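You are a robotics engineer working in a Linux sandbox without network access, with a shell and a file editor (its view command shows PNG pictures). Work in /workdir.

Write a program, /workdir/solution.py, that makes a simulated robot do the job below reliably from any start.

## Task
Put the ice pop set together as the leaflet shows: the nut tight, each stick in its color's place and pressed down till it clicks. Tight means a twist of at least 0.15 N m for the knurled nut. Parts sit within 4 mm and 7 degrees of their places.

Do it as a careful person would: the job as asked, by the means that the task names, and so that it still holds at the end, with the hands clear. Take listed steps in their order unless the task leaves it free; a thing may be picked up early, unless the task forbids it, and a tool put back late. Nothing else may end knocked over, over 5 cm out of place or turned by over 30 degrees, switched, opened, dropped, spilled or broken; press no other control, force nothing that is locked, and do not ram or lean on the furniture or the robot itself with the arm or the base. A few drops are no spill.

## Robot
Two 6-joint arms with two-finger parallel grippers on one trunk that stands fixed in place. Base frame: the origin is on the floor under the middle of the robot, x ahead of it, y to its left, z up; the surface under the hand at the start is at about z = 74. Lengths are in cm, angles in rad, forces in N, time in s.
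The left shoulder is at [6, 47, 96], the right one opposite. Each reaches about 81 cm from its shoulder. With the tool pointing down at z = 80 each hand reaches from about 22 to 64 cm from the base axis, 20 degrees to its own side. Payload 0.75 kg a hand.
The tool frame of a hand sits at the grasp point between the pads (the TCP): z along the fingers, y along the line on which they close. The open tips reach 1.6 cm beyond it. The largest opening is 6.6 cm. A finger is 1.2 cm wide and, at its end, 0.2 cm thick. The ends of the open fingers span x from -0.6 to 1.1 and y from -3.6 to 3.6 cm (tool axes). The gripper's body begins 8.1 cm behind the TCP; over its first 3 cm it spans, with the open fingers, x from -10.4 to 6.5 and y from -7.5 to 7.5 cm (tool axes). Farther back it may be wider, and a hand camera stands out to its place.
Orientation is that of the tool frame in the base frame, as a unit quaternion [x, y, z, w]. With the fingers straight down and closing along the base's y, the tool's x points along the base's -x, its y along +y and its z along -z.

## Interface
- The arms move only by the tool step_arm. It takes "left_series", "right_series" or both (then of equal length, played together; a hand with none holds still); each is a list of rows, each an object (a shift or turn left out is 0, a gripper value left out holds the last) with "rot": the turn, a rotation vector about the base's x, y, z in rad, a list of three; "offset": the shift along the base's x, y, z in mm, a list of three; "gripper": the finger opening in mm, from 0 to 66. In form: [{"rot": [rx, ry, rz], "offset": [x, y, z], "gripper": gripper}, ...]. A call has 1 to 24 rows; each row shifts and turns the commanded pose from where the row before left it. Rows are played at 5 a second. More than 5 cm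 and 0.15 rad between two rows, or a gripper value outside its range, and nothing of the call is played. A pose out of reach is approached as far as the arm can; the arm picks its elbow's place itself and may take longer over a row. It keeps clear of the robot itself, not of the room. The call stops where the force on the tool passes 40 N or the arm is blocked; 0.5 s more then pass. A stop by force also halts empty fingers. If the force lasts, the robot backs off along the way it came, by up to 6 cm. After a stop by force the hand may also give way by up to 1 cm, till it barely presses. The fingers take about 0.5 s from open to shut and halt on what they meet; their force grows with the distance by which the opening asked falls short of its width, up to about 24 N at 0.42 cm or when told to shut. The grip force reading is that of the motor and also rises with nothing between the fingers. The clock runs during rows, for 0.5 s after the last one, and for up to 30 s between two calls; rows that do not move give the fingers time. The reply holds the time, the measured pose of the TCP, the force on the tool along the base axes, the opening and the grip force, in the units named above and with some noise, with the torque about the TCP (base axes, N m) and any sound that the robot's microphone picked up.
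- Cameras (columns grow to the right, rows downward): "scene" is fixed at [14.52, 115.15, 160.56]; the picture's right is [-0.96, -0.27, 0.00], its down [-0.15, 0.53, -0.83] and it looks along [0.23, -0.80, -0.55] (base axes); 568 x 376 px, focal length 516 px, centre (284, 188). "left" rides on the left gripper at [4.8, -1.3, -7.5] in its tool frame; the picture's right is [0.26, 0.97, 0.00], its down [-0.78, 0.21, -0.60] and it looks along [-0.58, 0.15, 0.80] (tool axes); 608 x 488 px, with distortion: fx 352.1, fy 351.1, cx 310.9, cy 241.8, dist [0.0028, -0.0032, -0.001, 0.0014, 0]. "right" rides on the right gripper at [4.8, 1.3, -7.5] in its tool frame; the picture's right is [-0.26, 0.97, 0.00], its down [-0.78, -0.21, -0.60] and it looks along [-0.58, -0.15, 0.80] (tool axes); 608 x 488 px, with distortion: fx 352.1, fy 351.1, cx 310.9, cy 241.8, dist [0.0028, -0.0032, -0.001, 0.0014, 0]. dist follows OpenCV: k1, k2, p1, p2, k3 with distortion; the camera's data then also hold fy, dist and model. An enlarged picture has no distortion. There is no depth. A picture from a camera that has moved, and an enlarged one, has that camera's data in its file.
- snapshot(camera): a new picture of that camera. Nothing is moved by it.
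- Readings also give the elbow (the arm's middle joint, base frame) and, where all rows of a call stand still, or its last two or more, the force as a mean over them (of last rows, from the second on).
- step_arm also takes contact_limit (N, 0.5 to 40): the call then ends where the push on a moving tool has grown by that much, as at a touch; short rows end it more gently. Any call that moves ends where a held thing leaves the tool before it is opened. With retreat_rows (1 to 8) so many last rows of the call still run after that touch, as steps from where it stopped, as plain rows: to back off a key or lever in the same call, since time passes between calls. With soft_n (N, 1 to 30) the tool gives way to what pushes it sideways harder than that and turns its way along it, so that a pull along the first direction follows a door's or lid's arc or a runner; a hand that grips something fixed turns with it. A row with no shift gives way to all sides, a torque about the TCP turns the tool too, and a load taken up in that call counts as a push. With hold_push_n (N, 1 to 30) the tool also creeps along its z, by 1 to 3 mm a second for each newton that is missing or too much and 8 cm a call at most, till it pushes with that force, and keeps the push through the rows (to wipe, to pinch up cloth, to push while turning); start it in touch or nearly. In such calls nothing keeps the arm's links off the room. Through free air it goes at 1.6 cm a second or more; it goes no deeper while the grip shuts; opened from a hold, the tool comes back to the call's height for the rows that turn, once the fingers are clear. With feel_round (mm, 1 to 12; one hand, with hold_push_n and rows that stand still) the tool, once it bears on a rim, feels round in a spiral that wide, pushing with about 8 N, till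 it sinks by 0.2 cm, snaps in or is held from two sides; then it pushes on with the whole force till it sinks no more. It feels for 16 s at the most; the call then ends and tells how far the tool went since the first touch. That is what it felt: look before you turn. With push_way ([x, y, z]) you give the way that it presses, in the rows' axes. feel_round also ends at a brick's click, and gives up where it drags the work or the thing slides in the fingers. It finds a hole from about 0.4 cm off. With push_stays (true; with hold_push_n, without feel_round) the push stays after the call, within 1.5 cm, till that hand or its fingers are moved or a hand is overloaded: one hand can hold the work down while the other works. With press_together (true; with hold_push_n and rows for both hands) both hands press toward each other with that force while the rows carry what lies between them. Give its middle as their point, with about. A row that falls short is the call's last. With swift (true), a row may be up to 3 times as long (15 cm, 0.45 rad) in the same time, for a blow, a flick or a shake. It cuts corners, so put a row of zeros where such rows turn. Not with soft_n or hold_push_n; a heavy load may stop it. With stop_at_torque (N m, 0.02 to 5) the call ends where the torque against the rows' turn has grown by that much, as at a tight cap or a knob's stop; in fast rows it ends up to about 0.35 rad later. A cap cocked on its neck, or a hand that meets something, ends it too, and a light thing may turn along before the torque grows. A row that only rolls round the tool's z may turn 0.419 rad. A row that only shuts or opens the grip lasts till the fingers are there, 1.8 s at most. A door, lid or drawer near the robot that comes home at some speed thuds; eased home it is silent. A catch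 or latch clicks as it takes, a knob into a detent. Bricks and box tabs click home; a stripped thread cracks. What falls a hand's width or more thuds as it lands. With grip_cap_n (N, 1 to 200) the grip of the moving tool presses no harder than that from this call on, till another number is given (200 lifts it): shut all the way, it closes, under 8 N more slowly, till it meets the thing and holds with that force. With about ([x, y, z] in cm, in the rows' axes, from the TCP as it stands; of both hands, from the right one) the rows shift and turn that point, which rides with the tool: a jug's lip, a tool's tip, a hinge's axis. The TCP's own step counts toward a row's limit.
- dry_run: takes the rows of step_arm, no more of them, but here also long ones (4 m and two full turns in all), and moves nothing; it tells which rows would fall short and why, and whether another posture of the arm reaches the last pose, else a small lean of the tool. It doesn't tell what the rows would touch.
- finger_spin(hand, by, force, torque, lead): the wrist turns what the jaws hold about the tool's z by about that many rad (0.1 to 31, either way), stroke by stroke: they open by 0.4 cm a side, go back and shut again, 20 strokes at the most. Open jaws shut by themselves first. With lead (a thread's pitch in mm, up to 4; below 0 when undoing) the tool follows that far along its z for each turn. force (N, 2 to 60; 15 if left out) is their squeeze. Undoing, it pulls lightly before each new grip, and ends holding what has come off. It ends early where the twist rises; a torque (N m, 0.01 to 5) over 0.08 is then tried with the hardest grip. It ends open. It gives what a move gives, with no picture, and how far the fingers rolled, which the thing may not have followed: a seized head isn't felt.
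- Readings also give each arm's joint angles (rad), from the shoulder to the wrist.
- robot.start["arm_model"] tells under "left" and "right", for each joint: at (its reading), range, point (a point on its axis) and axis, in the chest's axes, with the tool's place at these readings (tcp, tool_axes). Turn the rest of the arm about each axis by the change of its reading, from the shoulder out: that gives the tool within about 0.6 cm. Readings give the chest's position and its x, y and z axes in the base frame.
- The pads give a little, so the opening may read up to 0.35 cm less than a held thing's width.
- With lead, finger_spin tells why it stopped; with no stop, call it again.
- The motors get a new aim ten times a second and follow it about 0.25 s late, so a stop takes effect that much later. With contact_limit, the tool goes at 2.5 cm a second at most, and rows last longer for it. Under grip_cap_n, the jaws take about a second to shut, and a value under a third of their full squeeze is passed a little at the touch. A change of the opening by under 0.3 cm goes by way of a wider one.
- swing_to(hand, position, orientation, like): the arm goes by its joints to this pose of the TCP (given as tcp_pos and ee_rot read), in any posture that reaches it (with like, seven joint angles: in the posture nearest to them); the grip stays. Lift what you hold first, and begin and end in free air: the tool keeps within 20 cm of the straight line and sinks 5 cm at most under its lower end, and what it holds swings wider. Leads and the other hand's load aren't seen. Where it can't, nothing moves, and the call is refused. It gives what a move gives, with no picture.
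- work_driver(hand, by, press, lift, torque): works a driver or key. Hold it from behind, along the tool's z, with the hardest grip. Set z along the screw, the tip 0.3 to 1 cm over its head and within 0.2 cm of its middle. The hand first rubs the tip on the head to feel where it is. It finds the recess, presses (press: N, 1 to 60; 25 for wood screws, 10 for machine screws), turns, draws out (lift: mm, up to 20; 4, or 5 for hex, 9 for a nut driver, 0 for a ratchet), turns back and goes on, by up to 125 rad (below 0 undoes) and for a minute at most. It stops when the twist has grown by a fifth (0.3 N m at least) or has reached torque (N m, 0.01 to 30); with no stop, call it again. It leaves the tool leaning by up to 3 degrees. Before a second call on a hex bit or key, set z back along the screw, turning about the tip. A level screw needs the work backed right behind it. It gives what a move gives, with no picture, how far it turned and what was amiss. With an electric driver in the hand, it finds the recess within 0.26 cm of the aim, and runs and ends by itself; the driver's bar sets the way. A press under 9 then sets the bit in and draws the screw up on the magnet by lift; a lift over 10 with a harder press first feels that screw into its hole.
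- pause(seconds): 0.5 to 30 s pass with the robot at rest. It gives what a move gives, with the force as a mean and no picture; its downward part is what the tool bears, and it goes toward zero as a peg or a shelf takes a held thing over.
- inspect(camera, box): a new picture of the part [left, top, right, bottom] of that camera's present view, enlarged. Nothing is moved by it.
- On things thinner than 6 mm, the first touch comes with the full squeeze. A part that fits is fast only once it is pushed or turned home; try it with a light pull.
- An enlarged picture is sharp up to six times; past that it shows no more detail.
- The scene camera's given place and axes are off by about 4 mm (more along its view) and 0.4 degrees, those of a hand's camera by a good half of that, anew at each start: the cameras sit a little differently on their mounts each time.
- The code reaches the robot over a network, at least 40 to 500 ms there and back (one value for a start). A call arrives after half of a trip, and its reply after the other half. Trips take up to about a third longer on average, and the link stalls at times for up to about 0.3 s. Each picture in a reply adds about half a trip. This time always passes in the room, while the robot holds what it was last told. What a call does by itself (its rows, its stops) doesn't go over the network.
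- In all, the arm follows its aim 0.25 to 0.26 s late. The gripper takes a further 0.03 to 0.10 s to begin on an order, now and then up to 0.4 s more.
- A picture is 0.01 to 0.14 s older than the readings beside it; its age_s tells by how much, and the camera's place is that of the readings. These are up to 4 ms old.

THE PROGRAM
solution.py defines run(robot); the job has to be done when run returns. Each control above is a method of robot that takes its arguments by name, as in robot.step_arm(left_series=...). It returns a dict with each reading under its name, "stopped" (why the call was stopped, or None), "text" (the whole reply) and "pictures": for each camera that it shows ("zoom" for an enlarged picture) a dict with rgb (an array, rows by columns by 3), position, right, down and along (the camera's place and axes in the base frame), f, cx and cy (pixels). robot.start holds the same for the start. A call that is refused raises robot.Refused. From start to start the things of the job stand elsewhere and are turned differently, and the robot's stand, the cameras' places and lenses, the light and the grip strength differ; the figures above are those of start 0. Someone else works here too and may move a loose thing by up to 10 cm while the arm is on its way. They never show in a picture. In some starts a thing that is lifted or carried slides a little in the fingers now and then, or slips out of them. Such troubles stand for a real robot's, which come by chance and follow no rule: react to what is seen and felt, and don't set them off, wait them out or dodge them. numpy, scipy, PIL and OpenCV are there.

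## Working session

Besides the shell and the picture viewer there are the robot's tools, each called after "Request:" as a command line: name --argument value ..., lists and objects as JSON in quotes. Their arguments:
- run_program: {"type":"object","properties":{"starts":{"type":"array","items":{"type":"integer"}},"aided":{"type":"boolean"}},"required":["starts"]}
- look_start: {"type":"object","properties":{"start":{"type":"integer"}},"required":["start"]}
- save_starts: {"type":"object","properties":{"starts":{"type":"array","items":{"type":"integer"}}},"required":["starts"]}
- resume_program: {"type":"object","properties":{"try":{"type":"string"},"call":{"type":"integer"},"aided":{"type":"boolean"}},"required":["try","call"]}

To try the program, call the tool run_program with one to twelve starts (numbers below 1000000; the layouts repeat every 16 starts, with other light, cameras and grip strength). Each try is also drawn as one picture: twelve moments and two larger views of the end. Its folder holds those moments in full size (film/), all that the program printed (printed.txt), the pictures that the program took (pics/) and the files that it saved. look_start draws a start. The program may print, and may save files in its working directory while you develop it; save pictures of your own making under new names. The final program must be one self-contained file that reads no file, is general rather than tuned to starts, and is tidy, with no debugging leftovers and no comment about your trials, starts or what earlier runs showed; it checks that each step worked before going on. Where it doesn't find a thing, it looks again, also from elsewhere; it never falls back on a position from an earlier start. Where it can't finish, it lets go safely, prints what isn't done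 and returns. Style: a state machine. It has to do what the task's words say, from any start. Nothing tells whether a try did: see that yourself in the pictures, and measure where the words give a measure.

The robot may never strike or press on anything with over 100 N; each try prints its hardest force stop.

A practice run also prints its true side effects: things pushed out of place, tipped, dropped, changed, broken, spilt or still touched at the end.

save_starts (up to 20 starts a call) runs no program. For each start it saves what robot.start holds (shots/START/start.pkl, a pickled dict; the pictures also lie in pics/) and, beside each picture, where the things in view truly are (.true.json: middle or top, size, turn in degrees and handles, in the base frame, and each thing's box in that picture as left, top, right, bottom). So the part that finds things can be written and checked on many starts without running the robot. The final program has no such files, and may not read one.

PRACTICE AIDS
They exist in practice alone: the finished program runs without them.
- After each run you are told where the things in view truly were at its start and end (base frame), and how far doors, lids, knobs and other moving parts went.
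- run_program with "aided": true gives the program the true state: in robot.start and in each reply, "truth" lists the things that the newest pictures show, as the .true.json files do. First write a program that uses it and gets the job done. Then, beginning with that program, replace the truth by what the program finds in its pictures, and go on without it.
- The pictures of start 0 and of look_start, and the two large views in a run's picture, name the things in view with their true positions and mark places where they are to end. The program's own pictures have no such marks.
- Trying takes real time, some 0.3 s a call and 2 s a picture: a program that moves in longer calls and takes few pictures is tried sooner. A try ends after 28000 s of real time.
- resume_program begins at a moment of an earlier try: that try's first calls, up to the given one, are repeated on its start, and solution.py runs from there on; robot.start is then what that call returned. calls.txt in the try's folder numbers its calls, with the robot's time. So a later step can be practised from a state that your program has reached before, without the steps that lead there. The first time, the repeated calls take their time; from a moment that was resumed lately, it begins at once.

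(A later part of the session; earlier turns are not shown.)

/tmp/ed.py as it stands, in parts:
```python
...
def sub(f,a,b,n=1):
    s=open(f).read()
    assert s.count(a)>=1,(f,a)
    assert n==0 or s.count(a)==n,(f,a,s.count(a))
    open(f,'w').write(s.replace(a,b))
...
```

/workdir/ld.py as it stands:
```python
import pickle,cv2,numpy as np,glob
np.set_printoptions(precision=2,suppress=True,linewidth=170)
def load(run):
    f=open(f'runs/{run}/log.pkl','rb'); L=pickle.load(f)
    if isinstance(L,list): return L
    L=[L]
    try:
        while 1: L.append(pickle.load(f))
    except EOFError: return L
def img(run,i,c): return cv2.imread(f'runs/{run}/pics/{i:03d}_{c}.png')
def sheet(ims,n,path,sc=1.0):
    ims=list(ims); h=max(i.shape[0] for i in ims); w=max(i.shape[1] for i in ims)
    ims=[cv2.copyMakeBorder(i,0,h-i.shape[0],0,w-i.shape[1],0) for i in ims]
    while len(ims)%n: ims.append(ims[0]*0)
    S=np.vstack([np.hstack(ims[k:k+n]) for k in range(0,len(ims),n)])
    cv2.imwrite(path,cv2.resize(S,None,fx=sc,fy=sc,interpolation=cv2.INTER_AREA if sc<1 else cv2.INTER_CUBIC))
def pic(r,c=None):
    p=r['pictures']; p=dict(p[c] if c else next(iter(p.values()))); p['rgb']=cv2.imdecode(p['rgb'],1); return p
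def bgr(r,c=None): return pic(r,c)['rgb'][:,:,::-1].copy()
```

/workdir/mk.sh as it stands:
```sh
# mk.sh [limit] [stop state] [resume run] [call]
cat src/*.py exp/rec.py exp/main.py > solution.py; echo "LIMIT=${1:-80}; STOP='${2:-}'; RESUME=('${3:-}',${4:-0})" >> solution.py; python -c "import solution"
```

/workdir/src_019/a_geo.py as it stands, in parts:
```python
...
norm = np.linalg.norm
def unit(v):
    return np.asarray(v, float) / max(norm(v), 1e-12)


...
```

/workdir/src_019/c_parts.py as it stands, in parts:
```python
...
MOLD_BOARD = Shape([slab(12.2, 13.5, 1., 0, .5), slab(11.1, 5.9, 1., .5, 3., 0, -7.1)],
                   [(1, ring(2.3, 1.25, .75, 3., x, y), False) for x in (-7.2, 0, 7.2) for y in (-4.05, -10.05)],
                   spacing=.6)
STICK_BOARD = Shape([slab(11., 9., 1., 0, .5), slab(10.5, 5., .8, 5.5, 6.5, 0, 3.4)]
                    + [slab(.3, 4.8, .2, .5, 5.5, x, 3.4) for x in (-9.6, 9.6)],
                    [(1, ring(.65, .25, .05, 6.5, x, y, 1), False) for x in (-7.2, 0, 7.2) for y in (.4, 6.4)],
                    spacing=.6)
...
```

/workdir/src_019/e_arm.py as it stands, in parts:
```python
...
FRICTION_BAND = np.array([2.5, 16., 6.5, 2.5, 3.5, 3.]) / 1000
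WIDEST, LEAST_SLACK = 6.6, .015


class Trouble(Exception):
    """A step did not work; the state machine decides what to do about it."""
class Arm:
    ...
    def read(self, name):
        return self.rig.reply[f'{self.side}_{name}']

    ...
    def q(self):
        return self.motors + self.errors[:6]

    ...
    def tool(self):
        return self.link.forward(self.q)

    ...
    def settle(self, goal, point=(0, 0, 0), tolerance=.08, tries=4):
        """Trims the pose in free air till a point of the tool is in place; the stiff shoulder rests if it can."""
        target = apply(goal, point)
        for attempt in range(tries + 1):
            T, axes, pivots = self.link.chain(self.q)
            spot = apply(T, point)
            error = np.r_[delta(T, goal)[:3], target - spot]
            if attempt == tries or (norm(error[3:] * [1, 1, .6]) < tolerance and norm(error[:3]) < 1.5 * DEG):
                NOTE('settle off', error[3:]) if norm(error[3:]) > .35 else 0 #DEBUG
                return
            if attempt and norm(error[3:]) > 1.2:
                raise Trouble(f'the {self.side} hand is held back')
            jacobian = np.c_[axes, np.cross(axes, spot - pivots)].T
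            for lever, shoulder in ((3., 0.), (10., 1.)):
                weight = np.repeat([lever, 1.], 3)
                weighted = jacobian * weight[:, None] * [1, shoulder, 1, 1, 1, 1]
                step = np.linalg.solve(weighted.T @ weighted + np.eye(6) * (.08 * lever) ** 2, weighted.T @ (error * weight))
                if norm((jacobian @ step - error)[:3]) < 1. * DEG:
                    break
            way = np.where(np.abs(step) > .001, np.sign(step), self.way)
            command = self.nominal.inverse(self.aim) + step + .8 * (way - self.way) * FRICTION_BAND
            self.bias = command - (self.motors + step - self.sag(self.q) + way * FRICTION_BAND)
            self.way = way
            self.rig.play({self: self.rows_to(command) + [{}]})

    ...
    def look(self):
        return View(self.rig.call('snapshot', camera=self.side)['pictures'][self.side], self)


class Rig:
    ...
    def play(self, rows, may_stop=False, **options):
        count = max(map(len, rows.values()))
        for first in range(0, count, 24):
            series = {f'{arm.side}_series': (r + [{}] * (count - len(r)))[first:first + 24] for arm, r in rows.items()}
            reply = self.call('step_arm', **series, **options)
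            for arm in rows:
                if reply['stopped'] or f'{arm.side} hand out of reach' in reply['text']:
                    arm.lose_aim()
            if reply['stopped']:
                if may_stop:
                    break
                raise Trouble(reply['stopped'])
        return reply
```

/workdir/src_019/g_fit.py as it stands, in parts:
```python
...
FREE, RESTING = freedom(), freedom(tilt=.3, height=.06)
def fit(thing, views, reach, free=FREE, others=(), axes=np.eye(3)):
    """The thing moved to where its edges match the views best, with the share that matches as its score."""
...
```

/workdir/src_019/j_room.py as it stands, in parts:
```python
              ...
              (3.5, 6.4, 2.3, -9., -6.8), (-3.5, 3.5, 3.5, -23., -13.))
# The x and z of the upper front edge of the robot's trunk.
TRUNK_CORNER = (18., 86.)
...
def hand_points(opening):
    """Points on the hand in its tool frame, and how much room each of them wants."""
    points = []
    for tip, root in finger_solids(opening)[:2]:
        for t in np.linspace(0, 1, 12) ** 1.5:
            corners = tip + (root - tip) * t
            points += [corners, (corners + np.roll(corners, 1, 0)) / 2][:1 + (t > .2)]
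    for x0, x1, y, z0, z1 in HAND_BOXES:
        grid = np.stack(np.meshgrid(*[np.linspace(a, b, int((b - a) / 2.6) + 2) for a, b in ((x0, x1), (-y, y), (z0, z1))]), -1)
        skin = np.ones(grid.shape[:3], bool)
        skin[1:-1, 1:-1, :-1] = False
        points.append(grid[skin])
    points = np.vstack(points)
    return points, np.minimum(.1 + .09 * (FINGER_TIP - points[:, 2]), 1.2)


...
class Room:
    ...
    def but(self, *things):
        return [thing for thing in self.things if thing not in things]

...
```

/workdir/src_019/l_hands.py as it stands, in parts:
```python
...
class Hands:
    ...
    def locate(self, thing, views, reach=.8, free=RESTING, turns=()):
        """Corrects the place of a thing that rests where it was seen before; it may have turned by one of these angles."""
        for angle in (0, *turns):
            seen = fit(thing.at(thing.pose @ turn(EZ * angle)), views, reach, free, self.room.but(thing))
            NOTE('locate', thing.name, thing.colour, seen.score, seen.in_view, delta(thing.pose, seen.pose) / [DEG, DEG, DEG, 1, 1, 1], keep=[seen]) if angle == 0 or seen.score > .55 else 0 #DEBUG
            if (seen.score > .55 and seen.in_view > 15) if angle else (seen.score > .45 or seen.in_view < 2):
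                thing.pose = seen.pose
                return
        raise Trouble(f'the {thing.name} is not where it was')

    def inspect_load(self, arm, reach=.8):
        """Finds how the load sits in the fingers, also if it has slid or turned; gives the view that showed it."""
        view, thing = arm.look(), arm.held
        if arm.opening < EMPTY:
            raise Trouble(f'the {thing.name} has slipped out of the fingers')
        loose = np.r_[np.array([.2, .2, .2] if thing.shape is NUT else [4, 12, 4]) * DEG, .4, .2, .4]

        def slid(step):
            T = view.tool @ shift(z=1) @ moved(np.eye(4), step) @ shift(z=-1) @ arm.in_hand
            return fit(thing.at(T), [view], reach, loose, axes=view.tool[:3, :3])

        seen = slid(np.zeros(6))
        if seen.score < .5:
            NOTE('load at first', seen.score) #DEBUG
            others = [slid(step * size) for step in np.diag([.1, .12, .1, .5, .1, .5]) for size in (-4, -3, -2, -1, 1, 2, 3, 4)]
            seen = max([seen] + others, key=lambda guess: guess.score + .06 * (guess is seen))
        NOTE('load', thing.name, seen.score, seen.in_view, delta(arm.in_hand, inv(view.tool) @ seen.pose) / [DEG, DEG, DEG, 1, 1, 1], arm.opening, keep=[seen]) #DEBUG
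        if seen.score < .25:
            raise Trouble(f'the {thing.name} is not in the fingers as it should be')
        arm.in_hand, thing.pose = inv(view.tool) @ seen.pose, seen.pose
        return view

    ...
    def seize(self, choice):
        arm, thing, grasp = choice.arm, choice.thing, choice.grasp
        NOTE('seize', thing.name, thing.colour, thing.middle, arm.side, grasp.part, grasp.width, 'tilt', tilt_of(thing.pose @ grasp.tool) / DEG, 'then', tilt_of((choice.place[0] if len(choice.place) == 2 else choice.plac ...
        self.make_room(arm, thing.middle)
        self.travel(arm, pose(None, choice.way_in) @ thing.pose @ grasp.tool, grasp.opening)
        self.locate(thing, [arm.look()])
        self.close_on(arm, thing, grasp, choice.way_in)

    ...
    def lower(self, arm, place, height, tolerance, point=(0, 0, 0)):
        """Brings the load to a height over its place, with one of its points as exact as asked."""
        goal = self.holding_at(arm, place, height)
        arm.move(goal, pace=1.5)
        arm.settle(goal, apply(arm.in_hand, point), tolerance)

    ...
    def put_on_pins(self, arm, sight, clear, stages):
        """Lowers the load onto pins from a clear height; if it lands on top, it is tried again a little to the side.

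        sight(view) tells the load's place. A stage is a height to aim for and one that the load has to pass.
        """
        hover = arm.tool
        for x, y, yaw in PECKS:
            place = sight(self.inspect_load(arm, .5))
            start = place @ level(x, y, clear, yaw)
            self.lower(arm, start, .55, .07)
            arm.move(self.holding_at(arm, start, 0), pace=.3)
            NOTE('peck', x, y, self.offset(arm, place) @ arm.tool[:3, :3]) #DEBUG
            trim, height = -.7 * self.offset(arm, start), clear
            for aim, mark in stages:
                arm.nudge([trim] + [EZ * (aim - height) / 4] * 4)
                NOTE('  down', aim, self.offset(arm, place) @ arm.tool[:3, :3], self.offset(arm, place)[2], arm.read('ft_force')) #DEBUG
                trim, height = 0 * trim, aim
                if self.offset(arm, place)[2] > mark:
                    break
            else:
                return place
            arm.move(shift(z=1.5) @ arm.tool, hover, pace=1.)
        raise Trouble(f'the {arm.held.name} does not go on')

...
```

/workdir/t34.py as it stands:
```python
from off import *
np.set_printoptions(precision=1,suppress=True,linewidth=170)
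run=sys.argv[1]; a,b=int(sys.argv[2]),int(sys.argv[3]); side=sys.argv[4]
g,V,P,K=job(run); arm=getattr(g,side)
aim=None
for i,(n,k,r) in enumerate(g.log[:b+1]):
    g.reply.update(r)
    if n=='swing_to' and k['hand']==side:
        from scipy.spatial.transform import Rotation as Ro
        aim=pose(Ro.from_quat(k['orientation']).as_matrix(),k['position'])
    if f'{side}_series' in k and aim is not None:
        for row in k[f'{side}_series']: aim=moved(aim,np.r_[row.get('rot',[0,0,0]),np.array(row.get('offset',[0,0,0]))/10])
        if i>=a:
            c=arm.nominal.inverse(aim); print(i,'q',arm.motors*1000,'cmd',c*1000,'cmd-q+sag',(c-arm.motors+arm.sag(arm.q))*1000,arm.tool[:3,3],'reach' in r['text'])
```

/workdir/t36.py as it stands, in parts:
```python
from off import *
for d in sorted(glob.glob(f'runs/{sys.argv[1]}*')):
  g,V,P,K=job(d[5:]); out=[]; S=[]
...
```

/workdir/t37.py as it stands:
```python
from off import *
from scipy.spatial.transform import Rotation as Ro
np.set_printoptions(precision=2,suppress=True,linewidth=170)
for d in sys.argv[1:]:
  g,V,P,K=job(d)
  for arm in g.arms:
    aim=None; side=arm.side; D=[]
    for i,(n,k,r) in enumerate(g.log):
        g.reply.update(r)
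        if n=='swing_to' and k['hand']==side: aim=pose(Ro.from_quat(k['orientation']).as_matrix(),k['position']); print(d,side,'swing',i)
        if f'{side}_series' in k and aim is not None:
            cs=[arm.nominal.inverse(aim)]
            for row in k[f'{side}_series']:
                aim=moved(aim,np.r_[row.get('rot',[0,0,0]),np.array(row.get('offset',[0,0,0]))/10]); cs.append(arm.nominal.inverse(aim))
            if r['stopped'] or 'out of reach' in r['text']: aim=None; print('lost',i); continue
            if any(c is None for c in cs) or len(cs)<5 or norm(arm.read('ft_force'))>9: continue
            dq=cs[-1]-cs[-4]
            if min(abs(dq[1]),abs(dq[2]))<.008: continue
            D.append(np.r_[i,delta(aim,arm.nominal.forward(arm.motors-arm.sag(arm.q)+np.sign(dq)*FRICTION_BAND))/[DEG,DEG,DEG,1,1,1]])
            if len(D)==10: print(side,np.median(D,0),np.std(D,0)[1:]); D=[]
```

```bash
cd /workdir; export OMP_NUM_THREADS=1; cat > t38.py <<'E'
from ld import *
import re,collections,sys
C=collections.defaultdict(list)
for d in sorted(glob.glob(f'runs/{sys.argv[1]}*')):
    for i,(n,k,r) in enumerate(load(d[5:])):
        for l in r['text'].splitlines():
            C[re.sub(r'-?\d+(\.\d+)?','#',l)[:230]].append((d[14:],i))
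for l,w in C.items():
    if len(w)<300: print(len(w),w[:6],l)
E
python t38.py 019; python t34.py 019_start14 129 186 left
```

```text
8 [('1', 307), ('10', 362), ('11', 245), ('14', 622), ('15', 259), ('3', 270)] stopped in row # (left hand): the torque grew by the amount asked; the commanded pose is now the measured one
48 [('1', 562), ('1', 593), ('1', 625), ('1', 656), ('1', 686), ('1', 720)] heard: snap
1 [('10', 139)] stopped in row # (right hand): the force on the tool passed its limit at # N (the readings are from after the stop); the commanded pose is now the measured one
1 [('14', 177)] heard: thud
1 [('14', 177)] stopped in row # (right hand): the held thing left the tool; the commanded pose is now the measured one
130 q [  337.   304.  1799.  -188.  1126. -1141.] cmd [  334.    263.4  1803.7  -189.4  1124.6 -1145.4] cmd-q+sag [ -3.  -22.   10.4  -0.4  -1.9  -4.4] [44.3 56.8 88. ] False
132 q [ 492.  393. 1702. -173. 1159. -995.] cmd [ 490.8  390.5 1694.2 -169.7 1160.3 -998.2] cmd-q+sag [-1.2 17.8 -2.1  4.2  0.6 -3.2] [43.9 63.7 86.8] False
134 q [ -237.   962.   834.  -175.  1323. -1754.] cmd [ -240.2   966.7   810.6  -179.8  1334.2 -1753.1] cmd-q+sag [ -3.2  34.1 -16.9  -3.7  11.5   0.9] [61.7 29.9 82. ] False
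136 q [ -246.  1009.   827.  -180.  1285. -1751.] cmd [ -248.8  1007.9   806.1  -180.3  1284.4 -1752.2] cmd-q+sag [ -2.8  28.6 -14.5   0.9  -0.4  -1.2] [61.8 29.3 79.5] False
137 q [ -246.  1012.   840.  -176.  1260. -1759.] cmd [ -249.3  1007.9   833.9  -173.7  1263.3 -1759. ] cmd-q+sag [-3.3 25.6  0.2  3.5  3.6  0. ] [61.9 29.3 78.9] False
138 q [ -248.  1014.   836.  -180.  1276. -1747.] cmd [ -249.8  1007.9   821.8  -178.9  1278.4 -1748.7] cmd-q+sag [-1.8 23.6 -7.8  2.3  2.7 -1.7] [61.6 29.2 78.9] False
139 q [ -248.  1016.   833.  -173.  1265. -1759.] cmd [ -244.2  1007.9   820.2  -172.   1270.2 -1760.3] cmd-q+sag [ 3.8 21.6 -6.5  2.1  5.5 -1.3] [61.9 29.3 78.9] False
140 q [ -246.  1016.   833.  -176.  1278. -1751.] cmd [ -242.7  1007.9   817.5  -180.   1288.1 -1750.8] cmd-q+sag [ 3.3 21.6 -9.2 -2.9 10.3  0.2] [61.6 29.4 78.9] False
141 q [ -250.  1065.   813.  -178.  1260. -1749.] cmd [ -254.2  1054.8   801.9  -181.7  1254.3 -1757.5] cmd-q+sag [-4.2 19.7 -4.8 -2.5 -5.5 -8.5] [61.6 29.1 76.6] False
142 q [ -250.  1066.   808.  -185.  1253. -1758.] cmd [ -257.2  1054.8   799.6  -182.2  1248.5 -1763.7] cmd-q+sag [-7.2 18.8 -2.1  4.  -4.2 -5.7] [61.8 28.9 76.7] False
143 q [ -251.  1070.   801.  -185.  1251. -1761.] cmd [ -257.2  1054.8   799.6  -182.2  1248.5 -1763.7] cmd-q+sag [-6.2 14.8  4.9  4.  -2.2 -2.7] [62.  28.9 76.7] False
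144 q [ -251.  1040.   780.  -185.  1318. -1773.] cmd [ -255.3   974.3   775.9  -179.8  1318.5 -1782.3] cmd-q+sag [ -4.3 -35.8   2.3   6.4   0.7  -9.3] [61.7 28.8 79.1] False
146 q [ 494.  415. 1700. -185. 1141. -993.] cmd [ 496.9  411.1 1703.6 -187.8 1133.2 -986.8] cmd-q+sag [ 2.9 16.6  9.2 -1.7 -8.5  6.2] [44.2 63.7 85.9] False
148 q [ 496.  442. 1710. -187. 1107. -984.] cmd [ 497.1  435.9 1717.8 -192.8 1092.9 -978.7] cmd-q+sag [  1.1  14.7  13.3  -4.8 -14.8   5.3] [44.2 63.8 84.5] False
149 q [ 494.  445. 1719. -194. 1091. -977.] cmd [ 491.7  435.9 1722.4 -194.9 1084.7 -976.6] cmd-q+sag [-2.3 11.7  8.9  0.1 -7.   0.4] [44.2 63.7 84.2] False
150 q [ 494.  445. 1716. -192. 1103. -977.] cmd [ 492.7  435.9 1702.9 -186.  1104.7 -986.3] cmd-q+sag [-1.3 11.7 -7.6  7.   0.9 -9.3] [44.1 63.6 84.3] False
151 q [ 494.  445. 1709. -187. 1107. -988.] cmd [ 493.6  435.9 1696.8 -183.1 1107.1 -991.1] cmd-q+sag [-0.4 11.7 -6.7  4.9 -0.7 -3.1] [44.2 63.8 84.4] False
152 q [ 494.  450. 1716. -185. 1086. -988.] cmd [ 493.3  441.5 1721.3 -189.8 1075.9 -981.8] cmd-q+sag [ -0.7  12.4  10.8  -3.8 -10.8   6.2] [44.3 63.9 84. ] False
153 q [ 492.  468. 1724. -187. 1058. -984.] cmd [ 492.1  462.1 1734.1 -193.5 1042.9 -975.6] cmd-q+sag [  0.1  15.2  15.5  -5.5 -15.8   8.4] [44.3 63.8 83. ] False
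154 q [ 492.  478. 1731. -192. 1038. -979.] cmd [ 492.1  484.6 1741.7 -197.  1013.4 -968.8] cmd-q+sag [  0.1  27.8  16.   -4.1 -25.2  10.2] [44.4 63.8 82.4] False
155 q [ 501.  421. 1702. -183. 1136. -993.] cmd [  497.7   374.1  1686.7  -179.   1142.6 -1002.3] cmd-q+sag [ -3.3 -26.3  -9.7   5.    5.9  -9.3] [44.  64.  85.6] False
157 q [  475.   426.  1733.  -138.  1065. -1026.] cmd [  471.4   418.4  1737.3  -134.   1056.6 -1034.5] cmd-q+sag [-3.6 13.   9.8  4.7 -8.8 -8.5] [44.2 63.9 84.5] False
158 q [  469.   426.  1738.  -138.  1058. -1030.] cmd [  469.    418.4  1743.8  -140.4  1051.1 -1033.6] cmd-q+sag [ 0.  12.9 11.2 -1.7 -7.4 -3.6] [44.3 63.6 84.3] False
159 q [  476.   426.  1740.  -145.  1059. -1019.] cmd [  476.7   418.4  1745.2  -142.7  1058.  -1024. ] cmd-q+sag [ 0.7 12.9 10.7  3.  -1.4 -5. ] [44.1 63.8 84.3] False
160 q [  476.   436.  1751.  -145.  1038. -1021.] cmd [  471.8   429.7  1747.9  -138.9  1039.3 -1027.6] cmd-q+sag [-4.2 14.3  2.3  6.8  0.8 -6.6] [44.  63.7 83.6] False
161 q [  475.   457.  1751.  -145.  1021. -1021.] cmd [  470.3   450.5  1752.1  -141.2  1014.3 -1024.9] cmd-q+sag [-4.7 14.4  6.4  4.5 -7.2 -3.9] [44.1 63.8 82.7] False
162 q [  475.   473.  1754.  -148.   997. -1014.] cmd [  470.3   473.2  1759.8  -143.9   984.2 -1019.8] cmd-q+sag [ -4.7  21.2  11.    4.8 -13.2  -5.8] [44.2 63.8 81.9] False
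163 q [  475.   473.  1754.  -148.   998. -1014.] cmd [  470.3   473.2  1759.8  -143.9   984.2 -1019.8] cmd-q+sag [ -4.7  21.2  11.    4.8 -14.2  -5.8] [44.2 63.8 81.9] False
164 q [  490.   398.  1700.  -133.  1136. -1026.] cmd [  493.    351.5  1689.4  -133.1  1136.2 -1027.9] cmd-q+sag [  3.  -26.1  -4.9   0.6  -0.4  -1.9] [44.  64.5 86.5] False
178 q [  492.   387.  1691.  -133.  1141. -1026.] cmd [  493.    351.5  1689.4  -133.1  1136.2 -1027.9] cmd-q+sag [  1.  -15.2   4.2   0.7  -5.3  -1.9] [44.3 64.7 87.2] False
179 q [  508.   344.  1613.  -122.  1288. -1037.] cmd [  509.6   287.2  1597.8  -122.2  1286.2 -1037.6] cmd-q+sag [  1.6 -36.8  -9.1   0.5  -2.3  -0.6] [43.9 65.3 91.2] False
180 q [ 543.   12. 1742.   17. 1621.   -3.] cmd [ 557.   -20.7 1710.6    1.2 1649.9   13.9] cmd-q+sag [ 14.  -19.1 -25.  -15.9  27.4  16.9] [ 33.   63.7 101. ] False
```

```bash
cd /workdir; export OMP_NUM_THREADS=1; python t37.py 019_start1 019_start3 019_start9 019_start10 019_start11 019_start15 | awk '{gsub(/[\[\]]/," ")} /swing|lost/{print;next} {m=0; for(i=6;i<=8;i++){v=$i<0?-$i:$i; if(v>m)m=v}; if(m>.3||$9>.55||$10>.6) print}' | cut -c1-130
```

```text
019_start1 left swing 1
lost 307
019_start1 left swing 312
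019_start1 right swing 3
019_start3 left swing 1
lost 270
019_start3 left swing 275
019_start3 right swing 3
019_start9 left swing 1
lost 301
019_start9 left swing 306
019_start9 right swing 3
right  680.5    0.2   -0.16  -0.03   0.21   0.     0.38   0.27 0.27 0.24 0.06 0.09 0.27 
019_start10 left swing 1
left  153.     0.39   0.16  -0.19  -0.14  -0.18  -0.69   0.53 0.45 0.18 0.17 0.12 0.33 
left  174.    -0.16  -0.26  -0.26  -0.15  -0.26  -0.76   0.43 0.59 0.22 0.07 0.12 0.13 
left  274.5   -0.23  -0.55  -0.21  -0.08  -0.25  -0.62   0.41 0.59 0.25 0.09 0.1  0.23 
lost 362
019_start10 left swing 367
019_start10 right swing 3
lost 139
019_start10 right swing 146
019_start11 left swing 1
lost 245
019_start11 left swing 250
019_start11 right swing 3
019_start15 left swing 1
lost 259
019_start15 left swing 264
left  552.    -0.08  -0.19  -0.05  -0.16  -0.03   0.32   0.23 0.28 0.19 0.06 0.09 0.17 
left  685.5   -0.05  -0.14  -0.02  -0.06   0.13   0.44   0.07 0.24 0.21 0.05 0.12 0.18 
019_start15 right swing 3
```

```bash
cd /workdir; export OMP_NUM_THREADS=1; cat > e1.py <<'E'
from ed import *
sub('src/e_arm.py',"""            for arm in rows:
                if reply['stopped'] or""","""            for arm in self.arms:
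                if reply['stopped'] or""")
sub('src/e_arm.py',"""the stiff shoulder rests if it can.\"\"\"""","""one stiff joint rests if it can.\"\"\"""")
sub('src/e_arm.py',"""            if attempt and norm(error[3:]) > 1.2:
""","""            pushed = -unit(error[3:]) @ self.read('ft_force') > 20
            if norm(error[3:]) > (.4 if pushed else 1.3 if attempt else 3.):
""")
sub('src/e_arm.py',"""            for lever, shoulder in ((3., 0.), (10., 1.)):
                weight = np.repeat([lever, 1.], 3)
                weighted = jacobian * weight[:, None] * [1, shoulder, 1, 1, 1, 1]
""","""            stretched = self.q[ELBOW] - self.link.crook < .55
            for lever, idle in ((3., ELBOW if stretched else SHOULDER), (10., None)):
                weight = np.repeat([lever, 1.], 3)
                weighted = jacobian * weight[:, None] * (np.arange(6) != idle)
""")
sub('src/e_arm.py',"""WIDEST, LEAST_SLACK = 6.6, .015
""","""WIDEST, LEAST_SLACK = 6.6, .015
SHOULDER, ELBOW = 1, 2
""")
sub('src/j_room.py',"""    points = []
    for tip, root""","""    points = [[(FINGER_EDGE, side * (opening / 2 + .2), z) for side in (1, -1) for z in (0., .5, 1.)]]
    for tip, root""")
sub('src/j_room.py',"""# The x and z of the upper""","""FINGER_EDGE = 1.1
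# The x and z of the upper""")
sub('src/m_job.py',"if seen.score < .5:\n            self.done.clear()","if seen.score < .38:\n            self.done.clear()")
sub('src/l_hands.py',"(seen.score > .45 or seen.in_view < 2)","(seen.score > min(.45, .1 * seen.in_view - .2))")
sub('src/l_hands.py',"""    def inspect_load(self""","""    def check_boards(self, view):
        \"\"\"Sees that the boards in view are still where they were found; each of them is doubted but once.\"\"\"
        for board in self.room.things:
            if board.shape in (MOLD_BOARD, STICK_BOARD) and board.score > .5 and norm(board.middle - view.tool[:3, 3]) < 30:
                seen = fit(board, [view], .5, RESTING, self.room.but(board))
                if seen.in_view > 40 and seen.score < .28:
                    board.score = seen.score
                    raise Trouble(f'the {board.name} is not where it was')

    def inspect_load(self""")
sub('src/l_hands.py',"""        self.locate(thing, [arm.look()])
        self.close_on""","""        view = arm.look()
        self.check_boards(view)
        self.locate(thing, [view])
        self.close_on""")
sub('src/l_hands.py',"""        self.inspect_load(arm, .5)
        self.lower(arm, place, 2., .2)""","""        self.check_boards(self.inspect_load(arm, .5))
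        self.lower(arm, place, 2., .2)""")
E
python e1.py; cat r13.sh; sed -n 1,80p t13.py
```

```text
export OMP_NUM_THREADS=1; (timeout 500 python t13.py $1 > v/o1 2>&1 & timeout 500 python t13.py $2 > v/o2 2>&1; wait); cat v/o1 v/o2 | grep -v "cost [01]\.[0-9] \|haul \[0. 0. 0.\|put stand" | sed 's/\[0.  0.  3.5\]//' | awk '/^start/{n=0} {if(n++<12 || /LOOP|ok|TROUBLE/)print}'
# offline run of the state machine on a perfect kinematic robot; perception is stubbed out
from off import *
import off
class Mock:
    class Refused(Exception): pass
    def __init__(s,start): s.start=start
def mock_job(run):
    L=load(run); J=Job(Mock(L[0][2])); g=J.rig; del L
    e,_=pickle.load(open(f'v/cal_{run}.pkl','rb'))
    for a,x in zip(g.arms,e): a.adopt(x)
    R=Room.__new__(Room); R.__dict__.update(pickle.load(open(f'v/room_{run}.pkl','rb'))); R.things=things(run)
    J.room=R; J.planner=Planner(g,R); J.hands=H=Hands(g,R); J.calls=0
    def setq(a,q):
        j=np.zeros(7); j[JOINTS]=(q-a.errors[:6])*a.link.signs; g.reply[a.side+'_joint angles']=j
    for a in g.arms:
        setq(a,a.link.inverse(parking(a)))
        def move(*poses,pace=4.,opening=None,a=a,**k):
            worst=9
            for q in a.route(poses,min(pace,2)):
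                T=a.link.forward(q)
                if pace>2.5:
                    held=[x.held for x in g.arms]
                    pp,ww=swept([T],opening or a.opening); dd=R.distances(pp,R.but(*held))-ww/2
                    if dd.min()<worst: worst=dd.min(); at=pp[dd.argmin()]
                    if a.held and T[2,3]>TABLE+12: worst=min(worst,R.distances(apply(T@a.in_hand,a.held.shape.cloud),R.but(*held)).min())
                    o=g.left if a is g.right else g.right
                    d=spatial.distance.cdist(apply(T,hand_points(round(a.opening,1))[0]),apply(o.tool,H.bulk(o) if 0 else hand_points(round(o.opening,1))[0])).min()
                    if d<2.5: print('      HANDS NEAR %.1f'%d)
            if worst<0: print('      near miss %.1f'%worst,a.side,a.held and a.held.name,T[:3,3],'at',at)
            setq(a,q); J.calls+=1
            if opening is not None: g.reply[a.side+'_gripper_width']=opening
            return {'text':'click twist','stopped':None}
        a.move=move; a.settle=lambda *x,**k: np.zeros(6); a.look=lambda: None
        def grip(o,a=a): g.reply[a.side+'_gripper_width']=o or J.width; return a.opening
        a.grip=grip
    co=H.close_on
    def close_on(a,t,gr,w): J.width=gr.width; co(a,t,gr,w)
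    H.close_on=close_on
    g.call=lambda *a,**k: {'text':'click twist','stopped':None}
    H.locate=lambda *a,**k: None
    def il(a,*x): a.held.pose=a.tool@a.in_hand
    H.inspect_load=il
    def f(t,*a,**k): t=t.at(t.pose); t.score=1; return t
    off.fit=f
    J.screw=lambda: (J.done.add(J.the(NUT)),setattr(J.the(NUT),'pose',J.seat(NUT)),State.MOLDS)[2]; J.check=lambda: (print('   ok'),State.DONE)[1]; J.recover=lambda: State.DONE; H.press_home=lambda *a: setattr(g,'snaps',g.snaps+1); H.put_on_pins=lambda a,sight,*x: (a.move(H.holding_at(a,sight(None),0)),sight(None))[1]; import traceback; off.traceback=traceback
    n=[0]
    def cp(*a):
        n[0]+=1
        if n[0]>34: raise SystemError
    off.CHECKPOINT=cp
    return J
def note(*a,keep=None):
    if a[0] in('seize','put','haul','TROUBLE'): print('  %.0fs'%(time.process_time()-t0),*[('%.1f'%x if isinstance(x,float) else np.round(x,1) if isinstance(x,np.ndarray) else x) for x in a if x is not None])
off.NOTE=note
if __name__=='__main__':
  for s in map(int,sys.argv[1:]):
    print('start',s); J=mock_job(f'01{int(s>7)}_start{s}'); t0=time.process_time(); 
    try: J.run(State.STAND)
    except SystemError: print('   LOOP')
```

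```bash
cd /workdir; sed -i 's/    H.locate=lambda \*a,\*\*k: None/    H.locate=H.check_boards=lambda *a,**k: None/' t13.py; time sh r13.sh "0 1 2 3 4 5 6 7" "8 9 10 11 12 13 14 15"
```

```text
start 0
  5s seize nut [ 38.6 -17.8  74.8] right side 2.3 tilt 15.0 then 15.0 cost 5.3 
  20s seize stick purple [69.1 -7.5 76.1] right rim 0.8 tilt 52.8 then 65.9 cost 4.6 
  22s seize stick blue [ 70.9 -29.1  76.7] right rim 0.8 tilt 50.9 then 50.1 cost 12.7 
   ok
start 1
  8s seize stick blue [ 59.6 -10.3  76.7] right rim 0.8 tilt 30.4 then 28.9 cost 3.2 
  8s haul [0. 4. 0.] 68.3
  15s seize nut [ 38.9 -34.4  74.7] right top 2.3 tilt 0.0 then 0.0 cost 4.3 
   ok
start 2
  10s seize nut [ 62.8 -10.6  74.7] right side 2.3 tilt 24.8 then 24.8 cost 20.5 
   ok
start 3
  10s seize mold [44.4 10.6 75.6] left body 4.3 tilt 5.5 then 9.0 cost 7.2 
  21s seize mold [44.  63.5 75.5] left body 4.3 tilt 36.0 then 36.0 cost 7.6 
  22s seize mold [47.  62.  75.5] left neck 4.5 tilt 44.0 then 40.0 cost 2.4 
   ok
start 4
  0s haul [-1.5  2.6  0. ] 67.1
  22s seize nut [ 76.3 -30.4  74.7] right side 2.3 tilt 41.1 then 41.1 cost 18.4 
  38s seize stick blue [ 43.7 -28.2  76.2] right rim 0.8 tilt 30.6 then 40.0 cost 6.6 
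   ok
start 5
  5s haul [-5.2  3.   0. ] 69.6
   ok
start 6
  0s haul [-0.5  0.9  0. ] 66.0
  9s seize nut [ 29.6 -31.2  74.8] right top 2.3 tilt 0.0 then 0.0 cost 2.8 
  29s seize stick purple [ 58.5 -24.3  75.8] right blade 1.1 tilt 17.4 then 40.0 cost 3.8 
  38s seize stick pink [ 51.5 -21.5  80.4] right handle 1.2 tilt 29.5 then 38.0 cost 2.5 [1.3 0.7 6.5]
   ok
start 7
  9s seize mold [26.9 27.6 75.2] left body 4.3 tilt 11.1 then 6.0 cost 7.9 
  10s seize mold [38.  12.5 75.5] left neck 4.5 tilt 44.0 then 40.0 cost 2.3 
   ok
start 8
  6s seize stick pink [61.  -1.6 76.7] right cap 3.2 tilt 35.5 then 10.4 cost 6.7 
  19s seize mold [41.  50.5 75.3] left body 4.3 tilt 7.8 then 6.0 cost 7.0 
  20s seize mold [53.  56.  75.5] left neck 4.5 tilt 44.0 then 40.0 cost 2.3 
  35s seize stick purple [ 45.  -41.1  75.8] right rim 0.8 tilt 32.8 then 42.3 cost 3.2 
  35s seize stick purple [ 67.9 -20.9  76.6] right rim 0.8 tilt 64.0 then 40.0 cost 7.4 
   ok
start 9
  1s seize stick pink [ 40.7 -13.6  75.8] right blade 1.1 tilt 2.2 then 0.0 cost 2.0 
  4s haul [-3.5  3.5  0. ] 70.0
  7s seize nut [ 61.9 -18.8  74.8] right side 2.3 tilt 15.0 then 15.0 cost 5.5 
  10s seize mold [61.8  8.4 78.2] left neck 2.5 tilt 39.8 then 40.0 cost 2.1 
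  15s seize mold [39.2 42.4 75.5] left body 4.3 tilt 6.5 then 6.0 cost 7.2 
  15s seize mold [54.5 47.  75.5] left neck 4.5 tilt 44.0 then 40.0 cost 2.3 
  33s seize stick blue [ 65.3 -15.1  76.6] right rim 0.8 tilt 29.5 then 42.3 cost 3.5 
   ok
start 10
  5s seize nut [ 40.8 -42.5  74.7] right top 2.3 tilt 0.0 then 0.0 cost 5.6 [3.5 0.  2.5]
  8s seize mold [60.2  1.  78.3] left neck 4.5 tilt 50.1 then 50.0 cost 4.5 
  31s seize stick blue [ 35.6 -41.8  75.3] right rim 0.8 tilt 43.9 then 42.3 cost 4.1 
   ok
start 11
  17s seize stick purple [ 61.5 -12.3  76.7] right rim 0.8 tilt 29.3 then 42.3 cost 2.1 
  18s seize stick pink [28.3 10.8 76.7] right blade 0.3 tilt 40.5 then 50.0 cost 4.2 
  19s seize stick blue [40.6 -8.9 75.7] right handle 1.9 tilt 3.0 then 55.0 cost 4.8 
      HANDS NEAR 2.3
   ok
start 12
  0s seize stand [55.7 14.4 78.5] left post 1.6 tilt 29.8 then 30.0 cost 4.0 
  13s seize mold [44.5 61.1 75.5] left body 4.3 tilt 6.0 then 6.0 cost 7.1 
  13s seize mold [44.  21.5 75.5] left neck 4.5 tilt 44.0 then 40.0 cost 2.4 
      near miss -1.8 left None [45.78  4.26 94.59] at [39.98 98.79 91.09]
  31s seize stick blue [ 67.5 -10.8  76.6] right blade 0.3 tilt 34.8 then 78.8 cost 6.1 
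  36s seize stick purple [ 51.  -23.1  80.3] right handle 1.2 tilt 34.3 then 38.0 cost 3.8 [-1.3 -0.7  6.5]
   ok
start 13
  30s seize stick blue [58.5 -7.4 76.7] right blade 0.3 tilt 34.6 then 78.8 cost 2.0 
   ok
start 14
  2s seize stand [57.8  0.4 78.5] left post 1.6 tilt 44.9 then 45.0 cost 2.3 
  2s haul [-3.5  3.5  0. ] 69.8
  4s seize nut [ 74.5 -26.8  74.7] right side 2.3 tilt 45.0 then 45.0 cost 8.3 
  7s seize mold [73.8 26.9 78.3] left neck 4.5 tilt 39.8 then 40.0 cost 3.3 
  20s seize stick pink [ 50.  -31.4  76.3] right rim 0.8 tilt 48.7 then 42.3 cost 4.3 [-0.7  1.3  3.5]
  21s seize stick purple [ 66.5 -13.5  76.6] right rim 0.8 tilt 30.3 then 65.9 cost 6.4 
   ok
start 15
  2s haul [-5.8  1.6  0. ] 69.7
  5s seize nut [ 40.8 -16.   74.8] right side 2.3 tilt 15.0 then 15.0 cost 3.0 
  8s seize mold [ 34.7 -14.2  78.3] left neck 4.5 tilt 29.9 then 30.0 cost 2.9 
  10s seize mold [ 57.5 -19.7  78.3] right neck 2.5 tilt 10.3 then 10.0 cost 2.2 
   ok
real	5m13.180s
user	9m11.328s
sys	0m4.736s
```

```bash
cd /workdir; sh mk.sh 90
rm -rf src_020; cp -r src src_020
```

```text
(no output)
```

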